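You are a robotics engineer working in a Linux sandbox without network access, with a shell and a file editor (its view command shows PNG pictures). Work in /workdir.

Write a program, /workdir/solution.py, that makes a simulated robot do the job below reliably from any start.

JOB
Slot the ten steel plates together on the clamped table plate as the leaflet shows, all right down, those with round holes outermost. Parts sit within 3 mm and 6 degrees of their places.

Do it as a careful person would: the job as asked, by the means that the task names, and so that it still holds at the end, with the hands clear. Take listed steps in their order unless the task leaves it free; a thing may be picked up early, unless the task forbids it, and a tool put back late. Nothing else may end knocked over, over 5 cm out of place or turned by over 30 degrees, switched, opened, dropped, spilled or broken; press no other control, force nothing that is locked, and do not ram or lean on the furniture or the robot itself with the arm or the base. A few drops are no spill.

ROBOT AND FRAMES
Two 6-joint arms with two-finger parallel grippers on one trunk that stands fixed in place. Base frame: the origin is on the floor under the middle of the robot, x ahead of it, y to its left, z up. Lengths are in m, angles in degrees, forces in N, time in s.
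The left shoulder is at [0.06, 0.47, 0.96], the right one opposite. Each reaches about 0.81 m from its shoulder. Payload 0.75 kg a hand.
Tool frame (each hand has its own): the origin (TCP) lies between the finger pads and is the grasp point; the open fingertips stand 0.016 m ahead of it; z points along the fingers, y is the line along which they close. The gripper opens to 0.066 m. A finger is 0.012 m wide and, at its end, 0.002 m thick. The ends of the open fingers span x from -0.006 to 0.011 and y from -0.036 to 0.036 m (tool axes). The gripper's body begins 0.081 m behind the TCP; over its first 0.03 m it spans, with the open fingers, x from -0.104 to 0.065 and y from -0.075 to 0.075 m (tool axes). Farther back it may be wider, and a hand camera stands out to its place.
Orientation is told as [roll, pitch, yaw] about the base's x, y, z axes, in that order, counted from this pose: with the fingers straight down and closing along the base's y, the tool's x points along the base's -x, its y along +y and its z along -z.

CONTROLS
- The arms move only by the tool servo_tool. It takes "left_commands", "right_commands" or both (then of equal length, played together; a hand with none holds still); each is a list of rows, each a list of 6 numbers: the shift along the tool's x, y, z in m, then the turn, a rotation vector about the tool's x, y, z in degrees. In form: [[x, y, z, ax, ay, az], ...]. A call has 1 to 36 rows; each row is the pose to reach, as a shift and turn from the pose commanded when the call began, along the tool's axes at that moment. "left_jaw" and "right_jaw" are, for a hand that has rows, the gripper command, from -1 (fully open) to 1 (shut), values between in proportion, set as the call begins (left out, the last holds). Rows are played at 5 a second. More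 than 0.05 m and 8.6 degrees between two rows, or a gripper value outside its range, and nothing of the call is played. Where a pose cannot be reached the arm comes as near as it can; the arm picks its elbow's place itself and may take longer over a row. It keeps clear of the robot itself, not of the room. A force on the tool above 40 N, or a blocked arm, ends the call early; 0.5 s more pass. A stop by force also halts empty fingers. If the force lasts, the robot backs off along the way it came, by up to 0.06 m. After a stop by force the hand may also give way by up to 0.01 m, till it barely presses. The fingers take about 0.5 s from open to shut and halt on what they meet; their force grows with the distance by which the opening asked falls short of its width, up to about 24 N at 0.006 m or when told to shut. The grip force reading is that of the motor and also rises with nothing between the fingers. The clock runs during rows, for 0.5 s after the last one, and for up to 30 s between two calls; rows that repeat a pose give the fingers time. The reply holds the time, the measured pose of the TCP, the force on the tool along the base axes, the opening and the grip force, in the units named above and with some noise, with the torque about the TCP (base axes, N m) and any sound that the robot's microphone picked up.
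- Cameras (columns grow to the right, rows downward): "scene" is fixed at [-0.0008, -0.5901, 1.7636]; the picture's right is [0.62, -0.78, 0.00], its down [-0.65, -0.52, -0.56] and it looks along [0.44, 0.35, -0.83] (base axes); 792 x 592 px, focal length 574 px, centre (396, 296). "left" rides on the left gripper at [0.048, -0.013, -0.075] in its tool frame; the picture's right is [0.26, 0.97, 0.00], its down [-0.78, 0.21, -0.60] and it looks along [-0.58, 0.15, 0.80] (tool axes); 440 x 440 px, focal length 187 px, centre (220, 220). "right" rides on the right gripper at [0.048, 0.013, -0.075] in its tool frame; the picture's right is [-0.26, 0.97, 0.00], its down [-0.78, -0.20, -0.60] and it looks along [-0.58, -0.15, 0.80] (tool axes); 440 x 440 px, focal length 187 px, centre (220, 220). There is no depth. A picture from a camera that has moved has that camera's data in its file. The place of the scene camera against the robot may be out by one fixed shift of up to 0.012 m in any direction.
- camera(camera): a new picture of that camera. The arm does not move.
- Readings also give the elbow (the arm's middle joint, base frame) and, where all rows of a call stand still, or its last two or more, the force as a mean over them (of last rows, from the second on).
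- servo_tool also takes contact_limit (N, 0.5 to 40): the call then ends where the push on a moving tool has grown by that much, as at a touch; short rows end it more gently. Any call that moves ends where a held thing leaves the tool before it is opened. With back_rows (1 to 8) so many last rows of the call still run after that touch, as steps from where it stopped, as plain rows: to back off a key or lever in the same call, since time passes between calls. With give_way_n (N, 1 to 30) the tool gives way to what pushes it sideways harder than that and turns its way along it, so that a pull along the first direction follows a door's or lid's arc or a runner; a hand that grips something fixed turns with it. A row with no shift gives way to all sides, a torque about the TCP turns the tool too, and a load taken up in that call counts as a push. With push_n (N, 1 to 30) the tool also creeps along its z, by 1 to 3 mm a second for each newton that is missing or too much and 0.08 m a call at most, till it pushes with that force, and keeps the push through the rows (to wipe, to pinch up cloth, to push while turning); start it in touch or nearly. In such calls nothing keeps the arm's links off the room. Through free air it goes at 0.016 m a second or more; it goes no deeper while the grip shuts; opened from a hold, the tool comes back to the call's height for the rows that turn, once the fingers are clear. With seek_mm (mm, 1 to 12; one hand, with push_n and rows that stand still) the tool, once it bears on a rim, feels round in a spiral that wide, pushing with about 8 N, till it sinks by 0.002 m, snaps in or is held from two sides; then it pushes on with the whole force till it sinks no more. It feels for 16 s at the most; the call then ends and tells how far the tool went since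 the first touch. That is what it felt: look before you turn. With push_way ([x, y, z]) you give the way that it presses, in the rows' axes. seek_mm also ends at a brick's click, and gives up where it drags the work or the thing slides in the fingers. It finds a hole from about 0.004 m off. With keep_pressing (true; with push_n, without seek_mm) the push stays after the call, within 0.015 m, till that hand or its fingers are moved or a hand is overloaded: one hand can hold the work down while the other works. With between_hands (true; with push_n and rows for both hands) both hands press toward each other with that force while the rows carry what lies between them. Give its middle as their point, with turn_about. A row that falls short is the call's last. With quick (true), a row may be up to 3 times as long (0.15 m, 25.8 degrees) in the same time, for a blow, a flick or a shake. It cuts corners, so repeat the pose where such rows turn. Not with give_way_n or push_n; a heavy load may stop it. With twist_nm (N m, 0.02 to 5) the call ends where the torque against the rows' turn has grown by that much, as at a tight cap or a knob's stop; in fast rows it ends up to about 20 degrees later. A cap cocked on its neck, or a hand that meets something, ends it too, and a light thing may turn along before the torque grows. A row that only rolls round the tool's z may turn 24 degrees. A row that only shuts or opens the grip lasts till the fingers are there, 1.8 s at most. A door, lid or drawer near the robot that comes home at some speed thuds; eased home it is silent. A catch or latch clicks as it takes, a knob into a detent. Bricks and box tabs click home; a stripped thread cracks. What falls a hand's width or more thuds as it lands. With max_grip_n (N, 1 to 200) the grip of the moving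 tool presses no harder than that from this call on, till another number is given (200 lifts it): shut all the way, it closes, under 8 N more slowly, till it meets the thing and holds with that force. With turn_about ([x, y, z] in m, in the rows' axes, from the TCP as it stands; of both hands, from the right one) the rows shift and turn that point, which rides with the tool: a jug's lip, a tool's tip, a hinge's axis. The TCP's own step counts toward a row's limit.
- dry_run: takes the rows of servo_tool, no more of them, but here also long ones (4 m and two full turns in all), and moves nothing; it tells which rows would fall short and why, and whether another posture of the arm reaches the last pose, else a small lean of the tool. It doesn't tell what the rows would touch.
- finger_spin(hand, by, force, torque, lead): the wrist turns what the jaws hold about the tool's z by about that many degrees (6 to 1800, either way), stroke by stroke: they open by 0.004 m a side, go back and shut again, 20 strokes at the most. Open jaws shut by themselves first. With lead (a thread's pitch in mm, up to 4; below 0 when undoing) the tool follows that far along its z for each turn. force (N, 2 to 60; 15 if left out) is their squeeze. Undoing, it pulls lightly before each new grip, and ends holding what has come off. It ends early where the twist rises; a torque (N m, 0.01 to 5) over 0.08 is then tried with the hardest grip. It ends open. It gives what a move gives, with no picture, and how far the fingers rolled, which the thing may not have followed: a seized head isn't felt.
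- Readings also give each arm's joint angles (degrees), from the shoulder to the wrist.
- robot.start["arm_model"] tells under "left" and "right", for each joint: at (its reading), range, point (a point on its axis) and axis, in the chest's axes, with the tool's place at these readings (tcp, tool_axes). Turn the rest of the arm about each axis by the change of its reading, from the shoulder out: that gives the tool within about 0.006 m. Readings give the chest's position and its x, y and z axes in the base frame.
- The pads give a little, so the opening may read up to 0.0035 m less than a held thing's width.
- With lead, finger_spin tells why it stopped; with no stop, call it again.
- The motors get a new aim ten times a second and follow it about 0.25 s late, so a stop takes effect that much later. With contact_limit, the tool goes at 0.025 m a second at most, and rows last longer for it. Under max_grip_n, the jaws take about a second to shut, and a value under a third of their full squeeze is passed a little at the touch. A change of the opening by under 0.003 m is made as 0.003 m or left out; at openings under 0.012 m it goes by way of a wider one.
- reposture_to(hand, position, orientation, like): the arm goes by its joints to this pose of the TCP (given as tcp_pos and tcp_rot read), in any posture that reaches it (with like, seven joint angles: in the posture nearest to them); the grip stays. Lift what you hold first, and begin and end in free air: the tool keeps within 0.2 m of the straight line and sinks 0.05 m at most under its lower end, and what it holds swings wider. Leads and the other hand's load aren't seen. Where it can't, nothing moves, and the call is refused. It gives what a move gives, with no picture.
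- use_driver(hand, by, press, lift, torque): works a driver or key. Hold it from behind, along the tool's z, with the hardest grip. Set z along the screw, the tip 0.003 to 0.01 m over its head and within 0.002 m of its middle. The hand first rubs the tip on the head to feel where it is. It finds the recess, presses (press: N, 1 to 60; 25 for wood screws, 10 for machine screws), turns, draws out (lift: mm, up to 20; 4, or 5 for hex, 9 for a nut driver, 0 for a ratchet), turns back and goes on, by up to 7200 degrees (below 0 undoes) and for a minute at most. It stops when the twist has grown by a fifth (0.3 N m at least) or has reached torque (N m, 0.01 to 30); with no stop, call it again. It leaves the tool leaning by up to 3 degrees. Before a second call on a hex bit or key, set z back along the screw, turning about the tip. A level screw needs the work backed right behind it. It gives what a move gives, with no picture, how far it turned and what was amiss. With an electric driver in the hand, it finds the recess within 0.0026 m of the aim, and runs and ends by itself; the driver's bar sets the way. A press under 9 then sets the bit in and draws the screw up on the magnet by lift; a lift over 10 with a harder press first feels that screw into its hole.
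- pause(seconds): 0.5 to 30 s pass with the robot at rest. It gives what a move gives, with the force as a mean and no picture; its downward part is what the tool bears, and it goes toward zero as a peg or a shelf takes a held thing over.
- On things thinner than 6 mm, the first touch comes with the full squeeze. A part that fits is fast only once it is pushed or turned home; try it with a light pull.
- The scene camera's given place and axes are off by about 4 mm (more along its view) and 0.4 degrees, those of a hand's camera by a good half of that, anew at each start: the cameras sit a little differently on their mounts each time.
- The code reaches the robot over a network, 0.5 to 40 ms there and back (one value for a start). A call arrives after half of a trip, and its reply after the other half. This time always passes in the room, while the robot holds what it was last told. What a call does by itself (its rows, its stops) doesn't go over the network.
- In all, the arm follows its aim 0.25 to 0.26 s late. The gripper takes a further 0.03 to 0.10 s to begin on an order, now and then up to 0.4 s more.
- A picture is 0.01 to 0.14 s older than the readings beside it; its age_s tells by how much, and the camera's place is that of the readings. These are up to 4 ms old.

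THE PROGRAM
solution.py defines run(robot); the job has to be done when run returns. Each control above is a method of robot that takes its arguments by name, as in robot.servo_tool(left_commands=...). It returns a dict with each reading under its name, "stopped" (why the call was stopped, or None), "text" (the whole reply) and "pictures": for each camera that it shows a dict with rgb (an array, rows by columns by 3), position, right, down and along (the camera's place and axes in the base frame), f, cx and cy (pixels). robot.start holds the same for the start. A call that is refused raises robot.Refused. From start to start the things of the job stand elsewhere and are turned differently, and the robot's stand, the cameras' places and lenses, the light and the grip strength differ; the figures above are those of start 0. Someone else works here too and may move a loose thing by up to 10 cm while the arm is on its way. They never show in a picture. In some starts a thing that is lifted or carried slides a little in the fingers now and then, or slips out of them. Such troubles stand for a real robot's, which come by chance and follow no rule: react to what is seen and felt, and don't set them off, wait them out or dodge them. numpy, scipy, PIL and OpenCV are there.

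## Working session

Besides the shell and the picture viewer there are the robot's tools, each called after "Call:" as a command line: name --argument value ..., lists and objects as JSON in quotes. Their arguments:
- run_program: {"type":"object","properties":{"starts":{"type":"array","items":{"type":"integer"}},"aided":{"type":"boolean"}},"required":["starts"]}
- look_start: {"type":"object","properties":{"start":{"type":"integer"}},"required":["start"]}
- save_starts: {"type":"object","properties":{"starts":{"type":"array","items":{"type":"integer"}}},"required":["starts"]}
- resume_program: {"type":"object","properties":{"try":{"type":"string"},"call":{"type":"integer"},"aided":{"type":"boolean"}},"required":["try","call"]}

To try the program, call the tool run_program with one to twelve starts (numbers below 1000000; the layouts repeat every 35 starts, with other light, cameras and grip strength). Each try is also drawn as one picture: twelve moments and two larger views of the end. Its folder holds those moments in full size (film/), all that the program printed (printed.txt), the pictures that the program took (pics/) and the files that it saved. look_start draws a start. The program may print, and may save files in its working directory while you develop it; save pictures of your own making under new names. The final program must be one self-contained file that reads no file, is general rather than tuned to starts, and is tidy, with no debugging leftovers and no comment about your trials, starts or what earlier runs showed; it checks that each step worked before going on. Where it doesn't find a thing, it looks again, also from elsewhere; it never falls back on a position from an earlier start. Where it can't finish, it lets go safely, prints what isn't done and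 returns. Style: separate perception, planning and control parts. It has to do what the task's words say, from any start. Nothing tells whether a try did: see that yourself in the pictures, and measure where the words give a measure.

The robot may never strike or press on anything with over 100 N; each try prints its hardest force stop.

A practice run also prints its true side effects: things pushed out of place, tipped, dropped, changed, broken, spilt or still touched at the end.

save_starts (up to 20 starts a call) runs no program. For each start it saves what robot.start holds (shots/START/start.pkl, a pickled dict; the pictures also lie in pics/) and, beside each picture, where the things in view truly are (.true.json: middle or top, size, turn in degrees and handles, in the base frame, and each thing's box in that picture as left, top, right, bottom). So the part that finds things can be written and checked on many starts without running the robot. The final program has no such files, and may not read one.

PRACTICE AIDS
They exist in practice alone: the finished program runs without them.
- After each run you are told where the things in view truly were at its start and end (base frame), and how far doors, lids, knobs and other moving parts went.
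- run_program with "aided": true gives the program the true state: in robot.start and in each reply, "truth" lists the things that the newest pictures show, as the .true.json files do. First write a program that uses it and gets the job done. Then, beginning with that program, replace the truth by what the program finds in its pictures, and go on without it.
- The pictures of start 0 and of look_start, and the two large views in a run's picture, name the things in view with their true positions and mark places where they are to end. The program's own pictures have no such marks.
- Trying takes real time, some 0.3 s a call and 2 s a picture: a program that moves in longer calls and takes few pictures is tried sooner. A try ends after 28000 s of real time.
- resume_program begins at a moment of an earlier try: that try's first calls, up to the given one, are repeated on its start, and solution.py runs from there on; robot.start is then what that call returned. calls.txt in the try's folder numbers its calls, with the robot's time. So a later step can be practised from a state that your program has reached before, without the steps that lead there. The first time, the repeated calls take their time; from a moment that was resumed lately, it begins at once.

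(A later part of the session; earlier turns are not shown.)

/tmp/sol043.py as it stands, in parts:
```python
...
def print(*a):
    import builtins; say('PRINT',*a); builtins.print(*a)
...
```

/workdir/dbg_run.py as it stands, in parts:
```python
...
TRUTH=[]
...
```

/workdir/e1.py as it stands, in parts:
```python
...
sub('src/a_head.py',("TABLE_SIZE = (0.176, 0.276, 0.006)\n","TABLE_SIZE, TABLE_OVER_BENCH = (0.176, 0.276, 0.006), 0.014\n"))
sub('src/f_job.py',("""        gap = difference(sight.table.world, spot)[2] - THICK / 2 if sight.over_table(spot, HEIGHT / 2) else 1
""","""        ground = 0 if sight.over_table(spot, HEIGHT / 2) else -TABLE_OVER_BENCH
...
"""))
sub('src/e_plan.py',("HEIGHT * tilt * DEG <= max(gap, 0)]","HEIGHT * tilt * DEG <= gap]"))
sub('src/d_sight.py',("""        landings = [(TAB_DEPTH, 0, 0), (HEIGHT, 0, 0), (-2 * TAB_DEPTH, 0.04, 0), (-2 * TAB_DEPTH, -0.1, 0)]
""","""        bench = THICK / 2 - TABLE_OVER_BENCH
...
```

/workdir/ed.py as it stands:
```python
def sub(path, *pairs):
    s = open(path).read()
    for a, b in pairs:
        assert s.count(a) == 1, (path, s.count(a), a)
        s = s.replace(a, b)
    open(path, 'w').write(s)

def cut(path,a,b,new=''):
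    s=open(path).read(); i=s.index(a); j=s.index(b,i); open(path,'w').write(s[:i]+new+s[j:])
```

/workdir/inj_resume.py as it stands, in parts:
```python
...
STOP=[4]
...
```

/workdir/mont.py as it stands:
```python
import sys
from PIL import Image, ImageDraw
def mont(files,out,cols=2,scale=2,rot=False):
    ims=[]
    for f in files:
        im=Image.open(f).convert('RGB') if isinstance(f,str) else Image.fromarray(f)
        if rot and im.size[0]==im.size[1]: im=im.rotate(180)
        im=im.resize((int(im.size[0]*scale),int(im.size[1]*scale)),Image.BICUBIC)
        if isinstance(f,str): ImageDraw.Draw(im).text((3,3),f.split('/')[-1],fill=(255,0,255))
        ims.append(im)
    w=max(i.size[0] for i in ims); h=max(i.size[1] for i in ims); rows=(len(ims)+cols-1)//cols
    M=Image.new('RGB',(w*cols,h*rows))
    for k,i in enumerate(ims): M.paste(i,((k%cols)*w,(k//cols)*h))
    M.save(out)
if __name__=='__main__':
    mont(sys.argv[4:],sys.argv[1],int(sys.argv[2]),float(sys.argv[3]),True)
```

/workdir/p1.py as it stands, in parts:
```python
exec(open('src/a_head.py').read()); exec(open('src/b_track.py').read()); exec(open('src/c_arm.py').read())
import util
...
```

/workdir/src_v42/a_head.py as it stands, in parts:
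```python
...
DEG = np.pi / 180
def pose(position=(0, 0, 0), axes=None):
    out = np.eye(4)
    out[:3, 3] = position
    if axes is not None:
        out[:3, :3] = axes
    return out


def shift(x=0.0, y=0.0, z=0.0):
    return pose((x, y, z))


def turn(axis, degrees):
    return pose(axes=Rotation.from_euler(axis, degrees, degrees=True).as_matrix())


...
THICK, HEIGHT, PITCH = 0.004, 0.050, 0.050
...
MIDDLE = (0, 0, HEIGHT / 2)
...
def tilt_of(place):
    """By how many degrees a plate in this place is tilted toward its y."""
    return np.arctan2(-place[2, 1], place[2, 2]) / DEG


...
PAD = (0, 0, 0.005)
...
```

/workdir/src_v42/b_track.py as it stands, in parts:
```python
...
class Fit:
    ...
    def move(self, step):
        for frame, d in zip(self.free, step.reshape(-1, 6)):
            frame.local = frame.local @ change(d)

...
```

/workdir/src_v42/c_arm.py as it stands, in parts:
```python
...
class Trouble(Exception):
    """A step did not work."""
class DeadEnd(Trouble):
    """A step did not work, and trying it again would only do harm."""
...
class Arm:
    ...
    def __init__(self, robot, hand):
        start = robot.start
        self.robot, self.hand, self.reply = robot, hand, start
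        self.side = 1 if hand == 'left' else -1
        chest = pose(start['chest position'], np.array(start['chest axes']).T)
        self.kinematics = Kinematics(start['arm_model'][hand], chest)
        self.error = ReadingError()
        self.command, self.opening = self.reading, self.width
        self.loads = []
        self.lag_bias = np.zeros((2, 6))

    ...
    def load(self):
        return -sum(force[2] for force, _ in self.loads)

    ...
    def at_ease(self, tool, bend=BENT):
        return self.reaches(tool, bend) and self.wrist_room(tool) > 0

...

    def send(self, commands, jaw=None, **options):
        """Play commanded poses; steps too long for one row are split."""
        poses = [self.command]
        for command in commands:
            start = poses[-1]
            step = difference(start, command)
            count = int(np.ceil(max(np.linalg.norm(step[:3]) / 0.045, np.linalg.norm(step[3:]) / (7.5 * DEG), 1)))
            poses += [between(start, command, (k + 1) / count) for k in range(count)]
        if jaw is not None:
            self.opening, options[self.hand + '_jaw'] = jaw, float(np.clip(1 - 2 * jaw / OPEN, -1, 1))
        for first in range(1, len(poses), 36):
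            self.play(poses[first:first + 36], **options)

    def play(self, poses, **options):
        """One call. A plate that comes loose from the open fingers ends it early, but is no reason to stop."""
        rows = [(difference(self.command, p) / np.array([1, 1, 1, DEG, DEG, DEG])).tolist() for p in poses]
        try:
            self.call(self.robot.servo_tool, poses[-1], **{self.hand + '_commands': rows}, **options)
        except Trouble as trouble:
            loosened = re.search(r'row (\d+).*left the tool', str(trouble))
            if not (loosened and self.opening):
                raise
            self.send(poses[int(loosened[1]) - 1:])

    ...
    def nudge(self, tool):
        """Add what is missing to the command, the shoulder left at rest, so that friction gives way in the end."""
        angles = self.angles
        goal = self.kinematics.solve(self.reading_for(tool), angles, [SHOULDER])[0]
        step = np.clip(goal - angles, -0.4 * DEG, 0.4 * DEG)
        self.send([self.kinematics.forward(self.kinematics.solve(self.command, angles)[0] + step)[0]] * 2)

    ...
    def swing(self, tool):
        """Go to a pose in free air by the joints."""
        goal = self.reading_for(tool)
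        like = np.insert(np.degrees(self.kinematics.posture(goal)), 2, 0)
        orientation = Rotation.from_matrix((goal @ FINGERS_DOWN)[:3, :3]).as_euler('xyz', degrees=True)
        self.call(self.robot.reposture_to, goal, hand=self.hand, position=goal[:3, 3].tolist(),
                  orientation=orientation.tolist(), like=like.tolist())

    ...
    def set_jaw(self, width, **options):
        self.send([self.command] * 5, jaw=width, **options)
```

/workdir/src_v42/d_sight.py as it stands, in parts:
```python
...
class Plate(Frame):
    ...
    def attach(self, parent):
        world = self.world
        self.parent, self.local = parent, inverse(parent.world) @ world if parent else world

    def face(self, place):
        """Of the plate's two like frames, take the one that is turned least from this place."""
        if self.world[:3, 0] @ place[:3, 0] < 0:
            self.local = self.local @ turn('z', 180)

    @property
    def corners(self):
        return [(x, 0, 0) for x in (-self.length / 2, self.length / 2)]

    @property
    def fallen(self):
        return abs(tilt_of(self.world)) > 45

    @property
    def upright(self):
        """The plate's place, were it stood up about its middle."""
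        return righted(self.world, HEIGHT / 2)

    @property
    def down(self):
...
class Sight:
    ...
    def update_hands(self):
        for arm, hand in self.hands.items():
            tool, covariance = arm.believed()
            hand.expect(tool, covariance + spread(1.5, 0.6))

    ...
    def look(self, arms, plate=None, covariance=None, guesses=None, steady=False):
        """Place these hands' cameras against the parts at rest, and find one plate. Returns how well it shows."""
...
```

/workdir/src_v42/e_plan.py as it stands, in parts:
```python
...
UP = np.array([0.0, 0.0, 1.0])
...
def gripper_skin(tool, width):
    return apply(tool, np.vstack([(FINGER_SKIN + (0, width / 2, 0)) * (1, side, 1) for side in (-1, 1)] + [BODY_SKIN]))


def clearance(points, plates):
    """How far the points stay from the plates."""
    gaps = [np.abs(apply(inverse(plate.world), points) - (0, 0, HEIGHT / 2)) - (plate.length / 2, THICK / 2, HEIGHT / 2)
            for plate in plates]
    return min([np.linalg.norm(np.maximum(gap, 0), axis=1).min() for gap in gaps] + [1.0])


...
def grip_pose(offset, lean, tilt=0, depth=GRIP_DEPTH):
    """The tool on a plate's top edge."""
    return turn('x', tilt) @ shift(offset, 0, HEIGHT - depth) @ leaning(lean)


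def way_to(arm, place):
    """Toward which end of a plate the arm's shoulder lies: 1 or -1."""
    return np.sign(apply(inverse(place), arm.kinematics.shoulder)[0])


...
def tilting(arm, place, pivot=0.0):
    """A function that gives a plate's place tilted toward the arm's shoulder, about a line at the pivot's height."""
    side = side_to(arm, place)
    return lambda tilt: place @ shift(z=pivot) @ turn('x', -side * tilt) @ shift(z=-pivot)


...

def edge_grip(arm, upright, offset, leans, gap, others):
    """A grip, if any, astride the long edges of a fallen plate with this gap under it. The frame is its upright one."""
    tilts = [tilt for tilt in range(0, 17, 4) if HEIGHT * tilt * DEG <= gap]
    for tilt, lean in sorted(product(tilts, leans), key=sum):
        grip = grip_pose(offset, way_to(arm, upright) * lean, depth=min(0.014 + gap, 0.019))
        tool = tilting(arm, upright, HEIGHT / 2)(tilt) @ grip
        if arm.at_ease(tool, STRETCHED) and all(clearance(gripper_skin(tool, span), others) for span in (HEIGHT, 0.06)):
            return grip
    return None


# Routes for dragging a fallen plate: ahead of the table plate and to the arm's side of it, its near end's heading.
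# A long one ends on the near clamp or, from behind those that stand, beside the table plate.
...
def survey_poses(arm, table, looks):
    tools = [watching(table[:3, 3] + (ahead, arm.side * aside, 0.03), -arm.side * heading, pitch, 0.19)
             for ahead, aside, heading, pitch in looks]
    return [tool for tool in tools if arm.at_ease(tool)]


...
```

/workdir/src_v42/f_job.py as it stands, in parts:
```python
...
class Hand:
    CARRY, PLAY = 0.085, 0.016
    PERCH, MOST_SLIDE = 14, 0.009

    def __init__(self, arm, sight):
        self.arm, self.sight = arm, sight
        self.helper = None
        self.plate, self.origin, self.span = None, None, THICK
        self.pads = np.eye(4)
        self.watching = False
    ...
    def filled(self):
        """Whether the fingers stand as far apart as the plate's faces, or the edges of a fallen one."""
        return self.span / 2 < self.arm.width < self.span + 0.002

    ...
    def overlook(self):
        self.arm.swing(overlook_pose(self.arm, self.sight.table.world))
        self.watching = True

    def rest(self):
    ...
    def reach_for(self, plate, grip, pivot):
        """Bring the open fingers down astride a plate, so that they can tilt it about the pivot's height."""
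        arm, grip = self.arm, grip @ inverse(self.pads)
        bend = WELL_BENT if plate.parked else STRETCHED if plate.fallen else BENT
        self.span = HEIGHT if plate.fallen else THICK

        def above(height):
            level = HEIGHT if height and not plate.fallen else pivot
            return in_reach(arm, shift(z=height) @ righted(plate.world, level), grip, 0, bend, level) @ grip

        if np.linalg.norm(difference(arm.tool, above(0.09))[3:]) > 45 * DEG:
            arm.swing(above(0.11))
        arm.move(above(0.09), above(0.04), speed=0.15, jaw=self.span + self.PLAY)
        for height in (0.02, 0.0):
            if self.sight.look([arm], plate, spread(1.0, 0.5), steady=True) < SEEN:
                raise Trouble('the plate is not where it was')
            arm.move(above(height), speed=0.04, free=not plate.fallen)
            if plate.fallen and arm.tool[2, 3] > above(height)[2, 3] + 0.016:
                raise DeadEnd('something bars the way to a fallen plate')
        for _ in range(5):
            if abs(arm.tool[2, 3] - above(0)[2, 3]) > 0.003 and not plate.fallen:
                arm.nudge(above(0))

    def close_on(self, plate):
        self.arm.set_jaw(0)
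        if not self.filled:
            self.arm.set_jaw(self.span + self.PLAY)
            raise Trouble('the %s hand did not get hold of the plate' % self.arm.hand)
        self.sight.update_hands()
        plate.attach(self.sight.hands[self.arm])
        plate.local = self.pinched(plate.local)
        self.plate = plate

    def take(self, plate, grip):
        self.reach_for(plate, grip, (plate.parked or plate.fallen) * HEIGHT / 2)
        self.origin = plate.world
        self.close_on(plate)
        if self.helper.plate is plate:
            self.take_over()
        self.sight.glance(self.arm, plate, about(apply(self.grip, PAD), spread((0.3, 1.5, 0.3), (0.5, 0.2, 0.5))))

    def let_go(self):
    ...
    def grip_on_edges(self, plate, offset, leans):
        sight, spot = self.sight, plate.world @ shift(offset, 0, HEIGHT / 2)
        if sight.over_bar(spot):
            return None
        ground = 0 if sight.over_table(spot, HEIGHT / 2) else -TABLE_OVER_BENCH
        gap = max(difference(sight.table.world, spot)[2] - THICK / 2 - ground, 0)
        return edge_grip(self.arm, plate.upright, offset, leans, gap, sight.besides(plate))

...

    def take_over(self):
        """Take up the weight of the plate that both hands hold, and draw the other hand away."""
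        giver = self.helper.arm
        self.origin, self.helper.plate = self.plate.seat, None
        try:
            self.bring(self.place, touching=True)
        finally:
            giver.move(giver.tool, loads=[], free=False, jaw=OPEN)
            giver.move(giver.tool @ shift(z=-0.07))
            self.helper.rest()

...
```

Call:
resume_program --try "058_start229" --call 311 --aided true

```text
start 229: the program ran to its end; ended at 672 s after 14 calls; force stops 0; side effects: none; picture: runs/064_start229/film.png
truly, at the start (base frame, m): long holed plate middle [0.606, 0.31, 0.77], turned -90.0 degrees; long plain rib middle [0.502, 0.31, 0.77], turned -90.0 degrees; long plain rib middle [0.658, 0.31, 0.77], turned -90.0 degrees; long holed plate middle [0.554, 0.31, 0.77], turned -90.0 degrees; short holed plate middle [0.58, -0.277, 0.773], turned 0.0 degrees; short plain rib middle [0.58, -0.185, 0.773], turned 0.0 degrees; short plain rib middle [0.58, -0.231, 0.773], turned 0.0 degrees; short plain rib middle [0.58, -0.323, 0.773], turned 0.0 degrees; short plain rib middle [0.58, -0.415, 0.773], turned 0.0 degrees; short holed plate middle [0.58, -0.369, 0.773], turned 0.0 degrees; silver nozzle middle [0.45, 0.82, 0.897], turned -90.0 degrees; red tray middle [0.48, 0.67, 0.752], turned -90.0 degrees; burnt insulator middle [0.43, 0.93, 0.746], turned -90.0 degrees; green tray middle [0.6, -0.625, 0.757], turned -90.0 degrees
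truly, at the end (base frame, m): long holed plate middle [0.655, 0.005, 0.776], turned -90.0 degrees; long plain rib middle [0.555, 0.006, 0.776], turned -90.0 degrees; long plain rib middle [0.605, 0.005, 0.776], turned -90.0 degrees; long holed plate middle [0.505, 0.006, 0.776], turned -90.0 degrees; short holed plate middle [0.58, -0.277, 0.773], turned 0.0 degrees; short plain rib middle [0.58, -0.185, 0.773], turned 0.0 degrees; short plain rib middle [0.58, -0.231, 0.773], turned 0.0 degrees; short plain rib middle [0.58, -0.323, 0.773], turned 0.0 degrees; short plain rib middle [0.582, -0.452, 0.75], turned 0.0 degrees; short holed plate middle [0.58, -0.369, 0.773], turned 0.0 degrees; green tray middle [0.602, -0.645, 0.757], turned -90.0 degrees
tilt [0.5833, -0.4592, 0.7684] [16.4, 2.3, -0.3] w 0.0605 f [-12.4, 1.8, 4.6] | [0.583, -0.452, 0.751] 114 | [0.602, -0.645, 0.757] 0
down [0.5858, -0.4593, 0.7655] [16.6, 1.7, -0.7] w 0.0558 f [-6.8, 2.5, 9.4] | [0.583, -0.452, 0.751] 114 | [0.602, -0.645, 0.757] 0
1 [0.5846, -0.4606, 0.7613] [16.8, 2.1, -0.8] w 0.0 f [-11.0, 1.6, 5.0] | [0.583, -0.452, 0.751] 114 | [0.602, -0.645, 0.757] 0
up [0.5768, -0.4605, 0.7617] [16.6, 4.4, -0.6] w 0.0 f [-1.5, 0.7, -4.4] | [0.582, -0.452, 0.75] 115 | [0.602, -0.645, 0.757] 0
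up [0.5772, -0.459, 0.7832] [16.6, 4.7, -0.6] w 0.0 f [-1.4, -0.7, -5.1] | [0.582, -0.452, 0.75] 115 | [0.602, -0.645, 0.757] 0
up [0.5789, -0.4571, 0.8066] [16.5, 4.7, -0.7] w 0.0 f [-1.8, -0.1, -4.2] | [0.582, -0.452, 0.75] 115 | [0.602, -0.645, 0.757] 0
up [0.5815, -0.4557, 0.8311] [16.5, 4.6, -0.6] w 0.0 f [-1.9, -0.4, -5.3] | [0.582, -0.452, 0.75] 115 | [0.602, -0.645, 0.757] 0
```

```bash
cd /workdir && diff -r src src_v42 && sed -n 80,96p src/a_head.py && python3 - <<'E'
from ed import *
sub('src/d_sight.py', ('''    @property
    def upright(self):''', '''    @property
    def slant(self):
        """By how many degrees a fallen plate is off level, from edge to edge."""
        return tilt_of(self.world) % 180 - 90

    @property
    def upright(self):'''))
cut('src/e_plan.py', 'def edge_grip(', '# Routes for', '''def edge_grip(arm, plate, offset, leans, gap, others):
    """A grip, if any, astride the long edges of a fallen plate with this gap under it. The frame is its upright one.

    The hand takes up half of the plate's slant, or the high edge would ride up the finger.
    """
    upright, tilts = plate.upright, [tilt for tilt in range(0, 17, 4) if HEIGHT * tilt * DEG <= gap]
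    slanted = pose(MIDDLE) @ turn('x', -plate.slant / 2) @ pose(-MIDDLE)
    for tilt, lean in sorted(product(tilts, leans), key=sum):
        grip = slanted @ grip_pose(offset, way_to(arm, upright) * lean, depth=min(0.014 + gap, 0.019))
        tool = tilting(arm, upright, HEIGHT / 2)(tilt) @ grip
        if arm.at_ease(tool, STRETCHED) and all(clearance(gripper_skin(tool, span), others) for span in (HEIGHT, 0.06)):
            return grip
    return None


''')
sub('src/f_job.py', ('edge_grip(self.arm, plate.upright, offset', 'edge_grip(self.arm, plate, offset'),
('''                arm.nudge(above(0))
''', '''                arm.nudge(above(0))
        if plate.fallen and abs(plate.slant) > 10:
            arm.move(above(0), loads=[(6 * UP, PAD)], free=False, jaw=HEIGHT + 0.006)
'''))
E
grep -n "^MIDDLE\|^PAD\| PAD =" src/*.py; echo "STOP[0]=5" > inj_stop.py; ./mk.sh inj_resume.py inj_stop.py
```

```text
SHORT_SEATS = (np.arange(6) - 2.5) * PITCH
MIDDLE = (0, 0, HEIGHT / 2)
CLAMPS_ASIDE, RACK_BAR_ASIDE = 0.100, 0.205
CLAMPS = [(0.097 * a, CLAMPS_ASIDE * b) for a in (-1, 1) for b in (-1, 1)]


def tilt_of(place):
    """By how many degrees a plate in this place is tilted toward its y."""
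    return np.arctan2(-place[2, 1], place[2, 2]) / DEG


def righted(place, pivot=0.0):
    """A plate's place with its tilt taken out, about a line at the pivot's height."""
    return place @ shift(z=pivot) @ turn('x', tilt_of(place)) @ shift(z=-pivot)


def circle(x, y, radius):
src/a_head.py:81:MIDDLE = (0, 0, HEIGHT / 2)
src/a_head.py:193:PAD = (0, 0, 0.005)
imports
```

```bash
cd /workdir && python3 - <<'E'
from ed import *
sub('src/e_plan.py', ("pose(MIDDLE) @ turn('x', -plate.slant / 2) @ pose(-MIDDLE)", "shift(z=HEIGHT / 2) @ turn('x', -plate.slant / 2) @ shift(z=-HEIGHT / 2)"))
sub('src/f_job.py', ('''        if not self.filled:
            self.arm.set_jaw(self.span + self.PLAY)
''','''        if not self.filled:
            self.arm.loads = []
            self.arm.set_jaw(self.span + self.PLAY)
'''))
E
cat > inj_stop.py <<'E'
STOP[0]=5
def take_stock(j,*a): raise DeadEnd('stop')
Job.take_stock=take_stock
E
./mk.sh inj_resume.py inj_stop.py
```

```text
imports
```

Call:
resume_program --try "058_start229" --call 262 --aided true

```text
start 229: the program ran to its end; ended at 973 s after 102 calls; force stops 0; side effects: none; picture: runs/065_start229/film.png
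truly, at the start (base frame, m): long holed plate middle [0.606, 0.31, 0.77], turned -90.0 degrees; long plain rib middle [0.502, 0.31, 0.77], turned -90.0 degrees; long plain rib middle [0.658, 0.31, 0.77], turned -90.0 degrees; long holed plate middle [0.554, 0.31, 0.77], turned -90.0 degrees; short holed plate middle [0.58, -0.277, 0.773], turned 0.0 degrees; short plain rib middle [0.58, -0.185, 0.773], turned 0.0 degrees; short plain rib middle [0.58, -0.231, 0.773], turned 0.0 degrees; short plain rib middle [0.58, -0.323, 0.773], turned 0.0 degrees; short plain rib middle [0.58, -0.415, 0.773], turned 0.0 degrees; short holed plate middle [0.58, -0.369, 0.773], turned 0.0 degrees; silver nozzle middle [0.45, 0.82, 0.897], turned -90.0 degrees; red tray middle [0.48, 0.67, 0.752], turned -90.0 degrees; burnt insulator middle [0.43, 0.93, 0.746], turned -90.0 degrees; green tray middle [0.6, -0.625, 0.757], turned -90.0 degrees
truly, at the end (base frame, m): long holed plate middle [0.655, 0.005, 0.776], turned -90.0 degrees; long plain rib middle [0.555, 0.006, 0.776], turned -90.0 degrees; long plain rib middle [0.605, 0.005, 0.776], turned -90.0 degrees; long holed plate middle [0.505, 0.006, 0.776], turned -90.0 degrees; short holed plate middle [0.58, -0.277, 0.773], turned 0.0 degrees; short plain rib middle [0.58, -0.185, 0.773], turned 0.0 degrees; short plain rib middle [0.58, -0.231, 0.773], turned 0.0 degrees; short plain rib middle [0.58, -0.323, 0.773], turned 0.0 degrees; short plain rib middle [0.584, -0.395, 0.762], turned 0.0 degrees; short holed plate middle [0.581, -0.366, 0.773], turned 0.0 degrees; red tray middle [0.48, 0.67, 0.752], turned -90.0 degrees
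Looking again, since the left hand did not get hold of the plate
Giving up, since stop
Not done: 6 plates are not slotted in, and 0 are not right down.
```

```bash
cd /workdir && cut -c1-230 runs/065_start229/log.txt | sed -n '/=== plate/,$p'
```

```text
=== plate [ 0.58 -0.43  0.76] to [ 0.58 -0.07  0.75] call 53
> pick_up c53
> reach_for c53
   go r [ 0.2  0.3  1.7 -0.3  0.1 -0.1] q [-1. 46. 69. 10. 67. -4.] F [2.2, -0.4, 3.2] w 0.0659
#22 c55  r surprise [ 2.1  1.4 -0.5  0.9 -1.5 -0.5] sup 0.54
      plate moved [ 0.1 -0.1 -0.1  0.1 -0.1 -0.2] sup [0.52] off [   2.7 -359.3    7.2    0.4 -150.7   98. ] ERR [-0.3 -0.2  0.1] yaw 0.1 tilt 113.9/114
   go r [ 1.7  2.   5.1  0.2 -0.7  0.2] q [-1. 49. 68.  9. 67. -5.] F [-14.6, 0.3, 7.0] w 0.0655
#23 c57  r surprise [-0.3 -0.1 -0.2  0.3 -0.1 -0.1] sup 0.51
      plate moved [-0.1 -0.  -0.   0.1  0.  -0. ] sup [0.58] off [   2.8 -359.3    7.2    0.4 -150.6   98.1] ERR [-0.2 -0.2  0.1] yaw 0.1 tilt 113.8/114
   go r [ 2.9  4.1  5.7  0.3 -0.9  0.4] q [-1. 51. 68.  9. 65. -5.] F [-9.6, 2.6, 7.4] w 0.0653
   go r [ 1.6  1.   3.5 -0.3  0.2  0.6] q [-1. 51. 68.  9. 65. -5.] F [-8.1, 1.9, 9.8] w 0.0555
> close_on c59
#24 c61 GLANCE [ 0.7 -0.8  1.4  0.9 -0.3 -0.9] sup 0.42
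> carry c61
   go r [ 0.5 -0.7 -1.1  0.2 -0.5 -0.5] q [-1. 48. 68.  9. 68. -4.] F [-1.3, 0.6, -7.4] w 0.049
   go r [-0.7  0.9 -0.7 -0.1  0.1  0.1] q [-1. 44. 65.  8. 75. -3.] F [-1.2, 0.2, -9.2] w 0.049
   go r [ 0.2 -0.1  0.3 -0.   0.2  0.3] q [-1. 44. 66.  9. 74. -4.] F [16.4, -0.5, -5.3] w 0.049
   go r [ 0.1 -0.6  0.5 -0.1  0.2 -0.1] q [28. 22. 71.  8. 83. 29.] F [0.5, 0.4, -8.2] w 0.049
> offer c65
#25 c66 GLANCE [ 0.5  0.9  1.  -1.5 -0.5  0.8] sup 0.62
> turn_over c66
   go r [ 0.4 -0.5 -0.1 -0.1  0.   0. ] q [28. 22. 71.  7. 83. 29.] F [-10.7, -5.8, -5.7] w 0.049
   go r [-0.2 -0.1  0.3  0.2 -0.1 -0. ] q [ 32.  49.  75. 119.  68. 139.] F [-10.1, -7.8, -0.1] w 0.049
   go r [-0.5  0.3  0.1  0.4 -0.   0.3] q [ 32.  58.  72. 121.  72. 133.] F [-8.3, -6.2, 2.3] w 0.049
#26 c74  l surprise [-2.1 -0.3 -3.1  0.4  1.   0.2] sup 0.52
      plate moved [ 18.6 -15.6   1.5  -3.9  -2.2  -6.2] sup [0.58] off [-51.8  59.8 141.5  -3.5  -2.2  -6. ] ERR [-1.7 -1.6 -3.5] yaw 1.1 tilt 4.1/1
   go r [ 0.8 -0.5  0.5  0.2 -0.3 -0.1] q [ 32.  58.  72. 120.  78. 137.] F [3.7, 2.7, -2.0] w 0.049
#27 c76  l surprise [ 0.2 -1.6  0.4 -0.4 -0.2 -0.1] sup 0.50
      plate moved [-1.6 -0.3  2.8 -0.  -0.2 -0.7] sup [0.52] off [-70.9  58.8 155.8   0.2  -0.5  -0.7] ERR [-2.1 -0.3 -3.2] yaw 0.3 tilt 0.5/3
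   go r [-0.6 -0.1  1.3  0.2 -0.   0.2] q [ 32.  58.  72. 119.  79. 137.] F [-2.4, -0.7, 0.0] w 0.049
#28 c78  l surprise [ 0.  -0.1  0.3  0.   0.   0. ] sup 0.51
      plate moved [-0.4  0.1  0.2 -0.   0.1 -0.1] sup [0.5] off [-74.   59.1 156.6   0.2   0.    0.1] ERR [-3.  -0.  -2.4] yaw 0.1 tilt 0.2/4
> reach_for c79
   go l [ 0.  -0.2  1.6 -0.2 -0.2 -0.1] q [  60.   42.   47.  -37.   70. -116.] F [2.7, -3.6, 4.1] w 0.0204
#29 c82  l surprise [ 0.8  1.5 -2.6 -1.8 -1.5 -0.1] sup 0.48
      plate moved [-0.1 -0.9  0.   0.3 -0.1 -0.5] sup [0.44] off [-74.1  58.2 156.6   0.5  -0.   -0.4] ERR [-3.1 -1.  -2.4] yaw -0.4 tilt 0.5/4
   go l [-0.7  0.7 -1.5 -0.   0.4 -0.1] q [  60.   44.   46.  -36.   71. -117.] F [-8.6, 16.8, -3.7] w 0.0204
#30 c84  l surprise [ 0.1 -0.1  1.  -0.1 -0.2  0.1] sup 0.48
      plate moved [ 0.  -0.2 -0.2  0.1  0.  -0.1] sup [0.42] off [-74.1  58.  156.4   0.6  -0.   -0.5] ERR [-3.1 -1.3 -2.6] yaw -0.5 tilt 0.6/4
   go l [-1.1 -0.4  0.5 -0.2  0.2  0.3] q [  61.   45.   49.  -37.   68. -114.] F [2.0, -3.6, 5.1] w 0.0204
> close_on c85
PRINT Looking again, since the left hand did not get hold of the plate
PRINT Giving up, since stop
> put_back c87
   STOPPED call 88 time_s: 924.6
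left_tcp_pos: [0.4605, 0.0181, 0.9969]
left_tcp_rot: [-1.9, 40.2, 176.5]
left_wrist_force: [3.8, -5.6, 2.0]
left_moment: [0.17, 0.11, 0.13]
left_width: 0.0188
left_gripper_force: 0.1
left_joint angles: [58.9, 36.5, 0.0, 56.6, -36.5, 67.7, -115.5]
left_elbow: [0.1771, 0.276, 1.1659]
right_tcp_pos: [0.4869, -0.0085, 0.9231]
right_tcp_rot: [-103.8, -4.2, -175.2]
right_wrist_force: [2.8,
   go l [-0.3  0.9  0.1  0.1  0.2  0.1] q [  59.   37.   57.  -37.   68. -116.] F [5.3, -10.1, 1.9] w 0.0188
> lay_back c91
> turn_over c91
   go r [ 1.8 -0.5 -4.  -0.2  0.5 -0.1] q [  9.  36. 106. 103.  98. 132.] F [8.0, 2.5, -8.4] w 0.0036
   STOPPED call 96 time_s: 955.9
left_tcp_pos: [0.4045, 0.2981, 0.988]
left_tcp_rot: [0.0, 1.9, -33.3]
left_wrist_force: [-0.6, 0.4, -0.1]
left_moment: [-0.04, -0.02, -0.01]
left_width: 0.066
left_gripper_force: 0.0
left_joint angles: [26.6, 7.5, 0.0, 94.4, -0.2, 80.0, -6.7]
left_elbow: [0.148, 0.4259, 1.2501]
right_tcp_pos: [0.5941, -0.4357, 0.8264]
right_tcp_rot: [3.6, -2.4, -5.1]
right_wrist_force: [-7.2, -0.2, -
> let_go c97
> withdraw c98
   go r [-1.8  0.9 -5.9 -0.2  0.3 -0.1] q [ 1. 46. 72.  3. 59.  5.] F [7.3, 0.3, -4.7] w 0.0633
> retreat c99
> retreat c99
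   go r [-0.9  0.6 -6.1  0.1  0.6  0.2] q [ 1. 38. 66.  3. 72.  6.] F [-0.7, 0.2, -4.7] w 0.0633
PRINT Not done: 6 plates are not slotted in, and 0 are not right down.
real time 650
```

```bash
cd /workdir && python3 - <<'E'
import pickle
s,c=pickle.load(open('runs/065_start229/replay0.pkl','rb'))
for k in range(78,92):
    n,kw,r=c[k]
    print(k+1,n,{a:b for a,b in kw.items() if 'commands' not in a and a not in('position','orientation','like')},r.get('left_width'),r.get('right_width'),r.get('left_tcp_pos'),r.get('right_tcp_pos'),r.get('stopped'))
E
R=runs/065_start229; python3 mont.py /tmp/m.png 3 0.7 $R/f025_right.jpg $R/f028_left.jpg $R/f030_left.jpg
```

```text
79 reposture_to {'hand': 'left'} 0.0655 0.049 [0.4057, 0.2955, 0.9878] [0.4864, -0.0059, 0.9278] None
80 reposture_to {'hand': 'left'} 0.0655 0.049 [0.462, -0.009, 1.0564] [0.4865, -0.0062, 0.9278] None
81 servo_tool {'left_jaw': 0.3939393939393939} 0.0204 0.049 [0.4626, -0.0107, 0.9991] [0.4865, -0.0061, 0.9278] None
82 camera {'camera': 'left'} None None None None None
83 servo_tool {} 0.0204 0.049 [0.4607, -0.0118, 0.9782] [0.4865, -0.0061, 0.9278] None
84 camera {'camera': 'left'} None None None None None
85 servo_tool {} 0.0204 0.049 [0.4602, -0.0124, 0.9593] [0.4865, -0.0061, 0.9278] None
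86 servo_tool {'left_jaw': 1.0} 0.0069 0.0209 [0.461, -0.0129, 0.9593] [0.4928, -0.0129, 0.9222] None
87 servo_tool {'left_jaw': 0.3939393939393939} 0.0219 0.0087 [0.4607, -0.012, 0.9567] [0.4947, -0.0138, 0.9236] None
88 servo_tool {} 0.0188 0.0036 [0.4605, 0.0181, 0.9969] [0.4869, -0.0085, 0.9231] stopped in row 6 (left hand): the held thing left the tool; the commanded pose is now the measured one
89 servo_tool {} 0.0188 0.0036 [0.4605, 0.0189, 0.997] [0.4869, -0.0085, 0.9231] None
90 reposture_to {'hand': 'left'} 0.0188 0.0036 [0.4055, 0.2974, 0.9879] [0.4869, -0.0085, 0.9231] None
91 servo_tool {'left_jaw': -1.0} 0.066 0.0036 [0.4045, 0.298, 0.9881] [0.4869, -0.0085, 0.9231] None
92 servo_tool {} 0.066 0.0036 [0.4045, 0.2981, 0.9881] [0.4519, -0.2139, 0.9782] None
```

View /tmp/m.png

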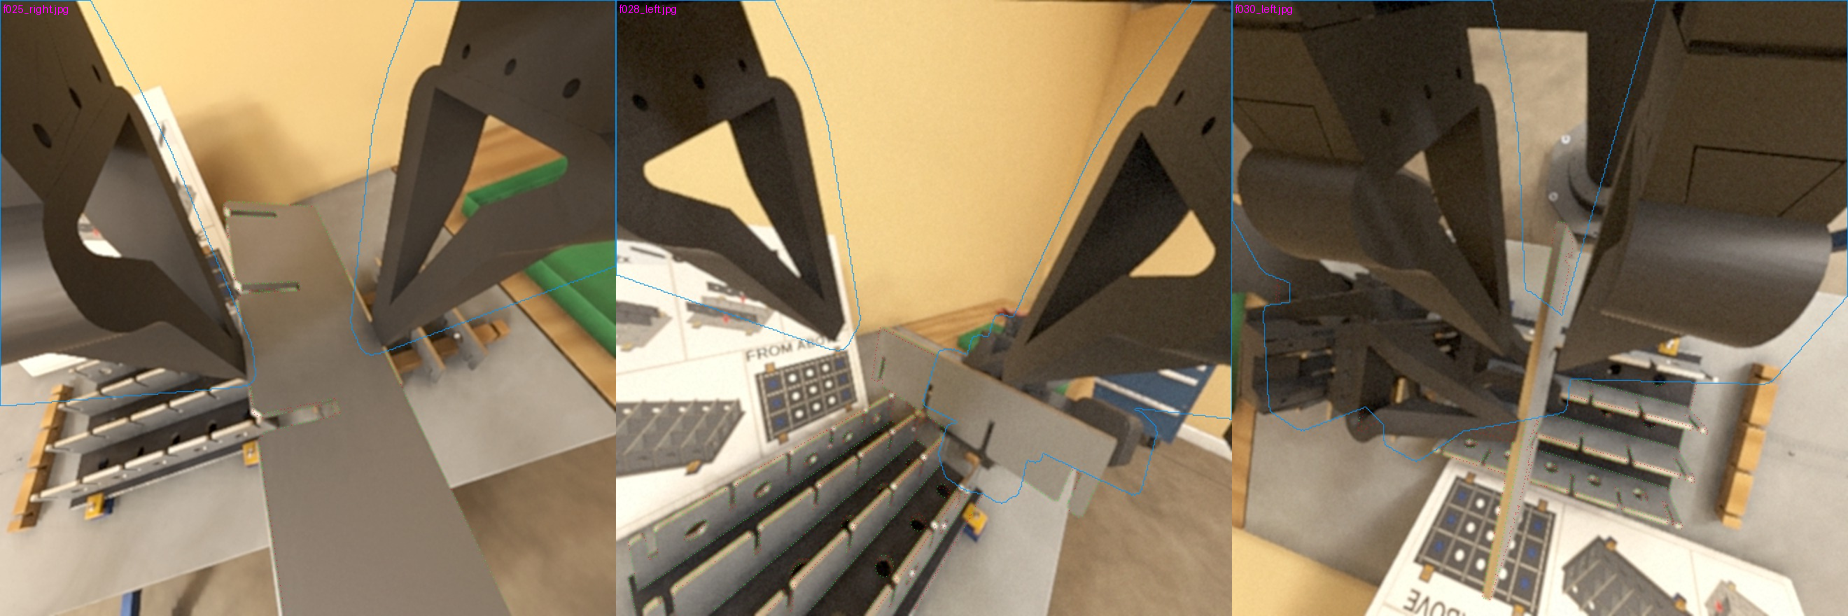

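```bash
cd /workdir && grep -n "opening\|set_jaw\|\.filled\|\.holding" src/*.py | cut -c1-170 && python3 - <<'E'
from ed import *
sub('src/c_arm.py',
('self.command, self.opening = self.reading, self.width', 'self.command, self.gripping = self.reading, False'),
('def send(self, commands, jaw=None, **options):', 'def send(self, commands, jaw=None, gripping=False, **options):'),
("self.opening, options[self.hand + '_jaw'] = jaw, float", "self.gripping, options[self.hand + '_jaw'] = gripping, float"),
('if not (loosened and self.opening):', 'if self.gripping or not loosened:'))
sub('src/f_job.py',
('CARRY, PLAY = 0.085, 0.016', 'CARRY, PLAY, SQUEEZE = 0.085, 0.016, 0.010'),
('return self.span / 2 < self.arm.width < self.span + 0.002', 'return -min(self.span, self.SQUEEZE) / 2 < self.arm.width - self.span < 0.002'),
('''    def close_on(self, plate):
        self.arm.set_jaw(0)
''', '''    def close_on(self, plate):
        """Close just far enough for the full squeeze: fingers that slip off a plate's edges must not upend it."""
        self.arm.set_jaw(max(self.span - self.SQUEEZE, 0), gripping=True)
'''))
E
cat >> inj_stop.py <<'E'
def find_plates(j):
    s=j.sight; j.rest(); j.overlook()
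    for t in START_TRUTH:
        if 'short' in t['name']:
            c=t['centre']; W=pose(c)@turn('x',t['tilt'])@shift(z=-HEIGHT/2)
            s.plates.append(Plate(W,SHORT,'holed' in t['name']))
    j.rest(); h=j.hands[1]
    for tool in survey_poses(h.arm,s.table.world,FIRST_LOOKS[1:3]): h.arm.swing(tool); s.look([h.arm])
    j.rest()
Job.find_plates=find_plates
_do=Job.do; START_TRUTH=[]
def do2(j): START_TRUTH[:]=TRUTH; _do(j)
Job.do=do2
E
./mk.sh inj_resume.py inj_stop.py
```

```text
src/c_arm.py:140:        self.command, self.opening = self.reading, self.width
src/c_arm.py:220:            self.opening, options[self.hand + '_jaw'] = jaw, float(np.clip(1 - 2 * jaw / OPEN, -1, 1))
src/c_arm.py:231:            if not (loosened and self.opening):
src/c_arm.py:312:    def set_jaw(self, width, **options):
src/f_job.py:28:        return bool(self.plate) and self.filled
src/f_job.py:51:            self.arm.set_jaw(OPEN)
src/f_job.py:199:        self.arm.set_jaw(0)
src/f_job.py:200:        if not self.filled:
src/f_job.py:202:            self.arm.set_jaw(self.span + self.PLAY)
src/f_job.py:221:        self.arm.set_jaw(FORK - THICK + self.span)
src/f_job.py:424:        self.arm.set_jaw(THICK + self.PLAY)
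src/f_job.py:430:            self.arm.set_jaw(FORK)
src/g_main.py:149:                if not (tries_left and hand.holding):
src/g_main.py:157:                if hand.holding:
src/g_main.py:253:            hand.arm.set_jaw(FORK)
imports
```

Call:
resume_program --try "058_start229" --call 262 --aided true

```text
start 229: the program ran to its end; ended at 481 s after 29 calls; force stops 0; side effects: none; picture: runs/066_start229/film.png
truly, at the start (base frame, m): long holed plate middle [0.606, 0.31, 0.77], turned -90.0 degrees; long plain rib middle [0.502, 0.31, 0.77], turned -90.0 degrees; long plain rib middle [0.658, 0.31, 0.77], turned -90.0 degrees; long holed plate middle [0.554, 0.31, 0.77], turned -90.0 degrees; short holed plate middle [0.58, -0.277, 0.773], turned 0.0 degrees; short plain rib middle [0.58, -0.185, 0.773], turned 0.0 degrees; short plain rib middle [0.58, -0.231, 0.773], turned 0.0 degrees; short plain rib middle [0.58, -0.323, 0.773], turned 0.0 degrees; short plain rib middle [0.58, -0.415, 0.773], turned 0.0 degrees; short holed plate middle [0.58, -0.369, 0.773], turned 0.0 degrees; silver nozzle middle [0.45, 0.82, 0.897], turned -90.0 degrees; red tray middle [0.48, 0.67, 0.752], turned -90.0 degrees; burnt insulator middle [0.43, 0.93, 0.746], turned -90.0 degrees; green tray middle [0.6, -0.625, 0.757], turned -90.0 degrees
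truly, at the end (base frame, m): long holed plate middle [0.655, 0.005, 0.776], turned -90.0 degrees; long plain rib middle [0.555, 0.006, 0.776], turned -90.0 degrees; long plain rib middle [0.605, 0.005, 0.776], turned -90.0 degrees; long holed plate middle [0.505, 0.006, 0.776], turned -90.0 degrees; short holed plate middle [0.58, -0.277, 0.773], turned 0.0 degrees; short plain rib middle [0.58, -0.185, 0.773], turned 0.0 degrees; short plain rib middle [0.58, -0.231, 0.773], turned 0.0 degrees; short plain rib middle [0.58, -0.323, 0.773], turned 0.0 degrees; short plain rib middle [0.569, -0.409, 0.785], turned 0.0 degrees; short holed plate middle [0.58, -0.369, 0.773], turned 0.0 degrees; red tray middle [0.48, 0.67, 0.752], turned -90.0 degrees
Looking again, since the right arm was stopped: stopped in row 6 (right hand): the held thing left the tool; the commanded pose is now the measured one
Giving up, since stop
Not done: 6 plates are not slotted in, and 0 are not right down.
```

```bash
cd /workdir && cut -c1-230 runs/066_start229/log.txt | sed -n '/=== plate/,$p' | grep -v "^left_"; R=runs/066_start229; ls $R/*.jpg | tail -3; python3 mont.py /tmp/m.png 2 0.8 $(ls $R/*.jpg | tail -2)
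```

```text
=== plate [ 0.58 -0.43  0.76] to [ 0.58 -0.07  0.75] call 14
> pick_up c14
> reach_for c14
   go r [-0.3  0.2  1.4 -0.2  0.1 -0.1] q [-1. 47. 69. 10. 67. -6.] F [1.6, 0.9, 4.2] w 0.0659
#3 c16  r surprise [ 3.1  4.4 -0.2  1.5 -1.7  0.4] sup 0.53
      plate moved [ 0.5 -0.2  0.1  0.1 -0.  -0.2] sup [0.53] off [   2.5 -359.4    7.3    0.3 -150.8   98.1] ERR [-0.5 -0.2  0.2] yaw 0.1 tilt 113.9/114
   go r [ 1.9  0.7  7.4  0.2 -0.5 -0.6] q [-1. 48. 68.  9. 67. -5.] F [-13.1, 1.7, 8.7] w 0.0653
#4 c18  r surprise [-0.4 -0.4 -0.8  0.4 -0.1 -0. ] sup 0.53
      plate moved [-0.  -0.1  0.1  0.2  0.1 -0.1] sup [0.59] off [   2.5 -359.5    7.4    0.3 -150.5   98.4] ERR [-0.5 -0.4  0.3] yaw 0.0 tilt 113.7/114
   go r [ 4.   5.2  7.3  0.1 -0.9  0.4] q [-1. 51. 68.  9. 65. -5.] F [-4.2, 2.6, 8.1] w 0.0652
   go r [ 1.8  2.6  4.1 -0.2 -0.2  0.3] q [-1. 51. 68.  9. 65. -5.] F [5.5, 2.1, 12.8] w 0.0552
> close_on c20
#5 c22 GLANCE [ 0.8 -1.1  1.2  0.7 -0.3 -0.4] sup 0.46
> carry c22
   go r [ 2.1 -1.1  0.4  0.4 -0.7 -0.2] q [-1. 48. 67.  9. 68. -5.] F [7.7, -0.7, -7.6] w 0.049
   go r [0.  0.5 0.3 0.1 0.1 0.1] q [-1. 44. 65.  9. 75. -4.] F [-1.0, -0.5, -8.2] w 0.049
   go r [-0.5  0.5  1.  -0.2  0.2  0.2] q [-1. 44. 65.  9. 75. -4.] F [8.9, 0.6, -5.5] w 0.049
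   STOPPED call 26 time_s: 476.1
right_tcp_pos: [0.5456, -0.3719, 0.8975]
right_tcp_rot: [9.2, 2.0, 0.0]
right_wrist_force: [1.9, 0.2, 0.5]
r
PRINT Looking again, since the right arm was stopped: stopped in row 6 (right hand): the held thing left the tool; the commanded pose is now the measured one
PRINT Giving up, since stop
> let_go c26
> retreat c27
> retreat c27
PRINT Not done: 6 plates are not slotted in, and 0 are not right down.
real time 27
runs/066_start229/f003_right.jpg
runs/066_start229/f004_right.jpg
runs/066_start229/f005_right.jpg
```

View /tmp/m.png

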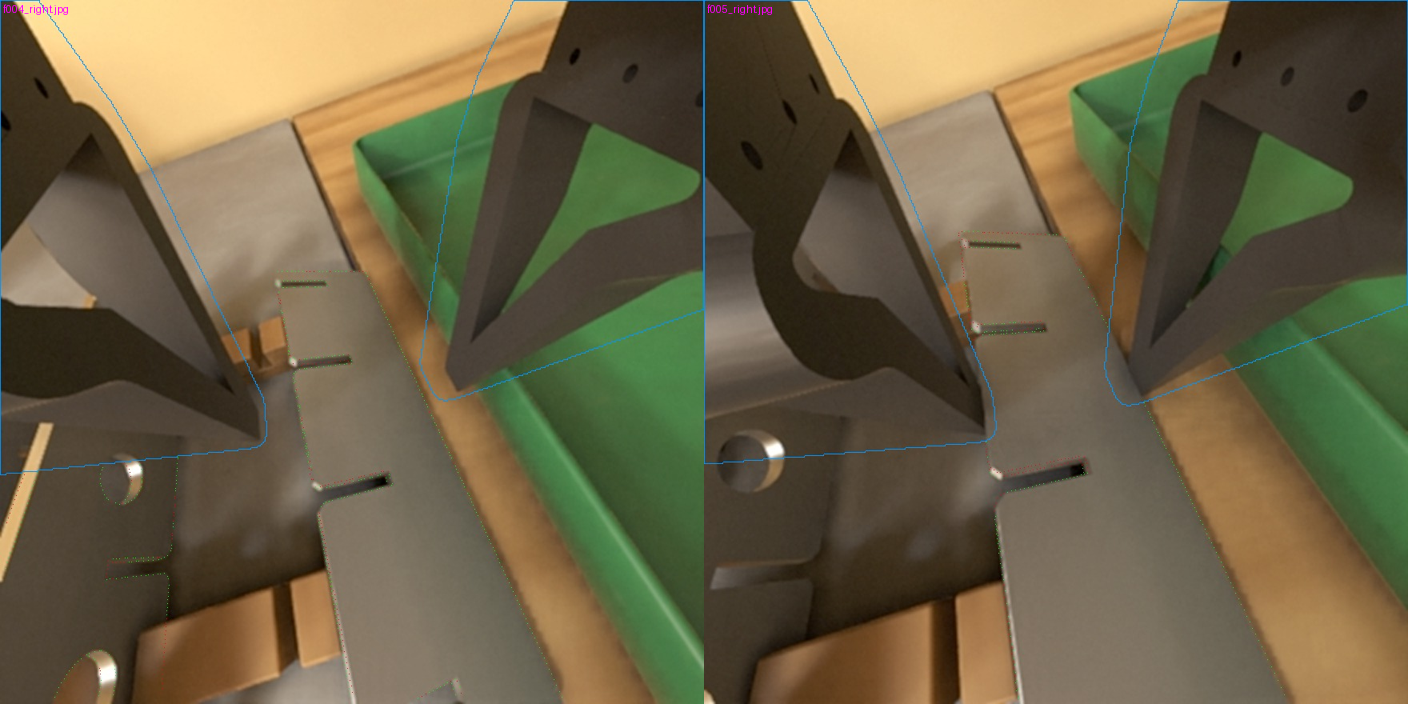

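```bash
cd /workdir && python3 - <<'E'
import pickle
for run,rg in (('065',range(57,67)),('066',range(18,27))):
  s,c=pickle.load(open('runs/%s_start229/replay0.pkl'%run,'rb'))
  for k in rg:
    n,kw,r=c[k]
    if n!='camera': print(run,k+1,n,kw.get('right_jaw'),r.get('right_width'),r.get('right_gripper_force'),r.get('right_tcp_pos'),r.get('right_tcp_rot'),(r.get('stopped') or '')[:30])
E
```

```text
065 58 servo_tool None 0.0653 0.2 [0.5824, -0.4497, 0.7617] [8.4, 2.9, 0.3] 
065 59 servo_tool -0.696969696969697 0.0555 0.1 [0.5821, -0.4518, 0.7597] [8.2, 3.1, 0.2] 
065 60 servo_tool 1.0 0.049 26.6 [0.5818, -0.4523, 0.7592] [8.1, 3.2, 0.1] 
065 62 servo_tool None 0.049 26.7 [0.5816, -0.4538, 0.7898] [8.0, 3.3, -0.2] 
065 63 servo_tool None 0.049 27.1 [0.5805, -0.4523, 0.8359] [7.8, 3.9, 0.3] 
065 64 servo_tool None 0.049 26.6 [0.5821, -0.4527, 0.8366] [8.7, 3.2, -0.1] 
065 65 servo_tool None 0.049 26.9 [0.4733, -0.2231, 1.0006] [8.5, 0.2, -1.8] 
065 67 servo_tool None 0.049 26.9 [0.474, -0.2225, 1.0013] [8.4, 0.2, -1.8] 
066 19 servo_tool None 0.0652 0.1 [0.5834, -0.449, 0.7634] [8.3, 3.0, 0.4] 
066 20 servo_tool -0.696969696969697 0.0552 0.0 [0.5822, -0.4508, 0.7598] [8.5, 3.2, 0.3] 
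066 21 servo_tool -0.21212121212121215 0.049 23.9 [0.5821, -0.4522, 0.7592] [8.4, 3.3, 0.3] 
066 23 servo_tool None 0.049 23.4 [0.5835, -0.4537, 0.7917] [8.5, 3.0, 0.1] 
066 24 servo_tool None 0.049 23.6 [0.5815, -0.4519, 0.8366] [8.3, 3.7, 0.4] 
066 25 servo_tool None 0.049 23.5 [0.5817, -0.4522, 0.837] [8.7, 3.6, 0.1] 
066 26 servo_tool None 0.0401 0.1 [0.5456, -0.3719, 0.8975] [9.2, 2.0, 0.0] stopped in row 6 (right hand):
066 27 servo_tool -0.7878787878787878 0.0592 0.1 [0.5456, -0.3715, 0.8976] [9.3, 2.1, -0.1] 
```

```bash
cd /workdir && python3 - <<'E'
from ed import *
cut('src/f_job.py','    def close_on(self, plate):','        self.sight.update_hands()\n        plate.attach(self.sight.hands', '''    def squeeze(self, fully):
        """Short of fully, fingers that slip off a plate's edges stay too far apart to upend it."""
        self.arm.set_jaw(0 if fully else self.span - self.SQUEEZE, gripping=True)

    def close_on(self, plate):
        for fully in (False, True) if self.span == HEIGHT else (True,):
            self.squeeze(fully)
            if not self.filled:
                self.arm.loads = []
                self.arm.set_jaw(self.span + self.PLAY)
                raise Trouble('the %s hand did not get hold of the plate' % self.arm.hand)
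''')
sub('src/f_job.py',('''        self.origin = plate.world
        self.close_on(plate)
        if self.helper.plate is plate:
            self.take_over()
''','''        self.origin = plate.world
        if self.helper.plate is plate:
            self.take_over(plate)
        else:
            self.close_on(plate)
'''),
('''    def take_over(self):
        """Take up the weight of the plate that both hands hold, and draw the other hand away."""
        giver = self.helper.arm
        self.origin, self.helper.plate = self.plate.seat, None
''','''    def take_over(self, plate):
        """Close on the plate that the other hand holds, take up its weight and draw the other hand away."""
        giver = self.helper.arm
        self.helper.squeeze(fully=False)
        self.close_on(plate)
        self.origin, self.helper.plate = plate.seat, None
'''))
E
./mk.sh inj_resume.py inj_stop.py
```

```text
imports
```

Call:
resume_program --try "058_start229" --call 262 --aided true

```text
start 229: the program ran to its end; ended at 481 s after 28 calls; force stops 0; side effects: none; picture: runs/067_start229/film.png
truly, at the start (base frame, m): long holed plate middle [0.606, 0.31, 0.77], turned -90.0 degrees; long plain rib middle [0.502, 0.31, 0.77], turned -90.0 degrees; long plain rib middle [0.658, 0.31, 0.77], turned -90.0 degrees; long holed plate middle [0.554, 0.31, 0.77], turned -90.0 degrees; short holed plate middle [0.58, -0.277, 0.773], turned 0.0 degrees; short plain rib middle [0.58, -0.185, 0.773], turned 0.0 degrees; short plain rib middle [0.58, -0.231, 0.773], turned 0.0 degrees; short plain rib middle [0.58, -0.323, 0.773], turned 0.0 degrees; short plain rib middle [0.58, -0.415, 0.773], turned 0.0 degrees; short holed plate middle [0.58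, -0.369, 0.773], turned 0.0 degrees; silver nozzle middle [0.45, 0.82, 0.897], turned -90.0 degrees; red tray middle [0.48, 0.67, 0.752], turned -90.0 degrees; burnt insulator middle [0.43, 0.93, 0.746], turned -90.0 degrees; green tray middle [0.6, -0.625, 0.757], turned -90.0 degrees
truly, at the end (base frame, m): long holed plate middle [0.655, 0.005, 0.776], turned -90.0 degrees; long plain rib middle [0.555, 0.006, 0.776], turned -90.0 degrees; long plain rib middle [0.605, 0.005, 0.776], turned -90.0 degrees; long holed plate middle [0.505, 0.006, 0.776], turned -90.0 degrees; short holed plate middle [0.58, -0.277, 0.773], turned 0.0 degrees; short plain rib middle [0.58, -0.185, 0.773], turned 0.0 degrees; short plain rib middle [0.58, -0.231, 0.773], turned 0.0 degrees; short plain rib middle [0.58, -0.323, 0.773], turned 0.0 degrees; short plain rib middle [0.579, -0.452, 0.75], turned 0.0 degrees; short holed plate middle [0.58, -0.369, 0.773], turned 0.0 degrees; red tray middle [0.48, 0.67, 0.752], turned -90.0 degrees
Looking again, since the right arm was stopped: stopped in row 5 (right hand): the held thing left the tool; the commanded pose is now the measured one
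Giving up, since stop
Not done: 6 plates are not slotted in, and 0 are not right down.
```

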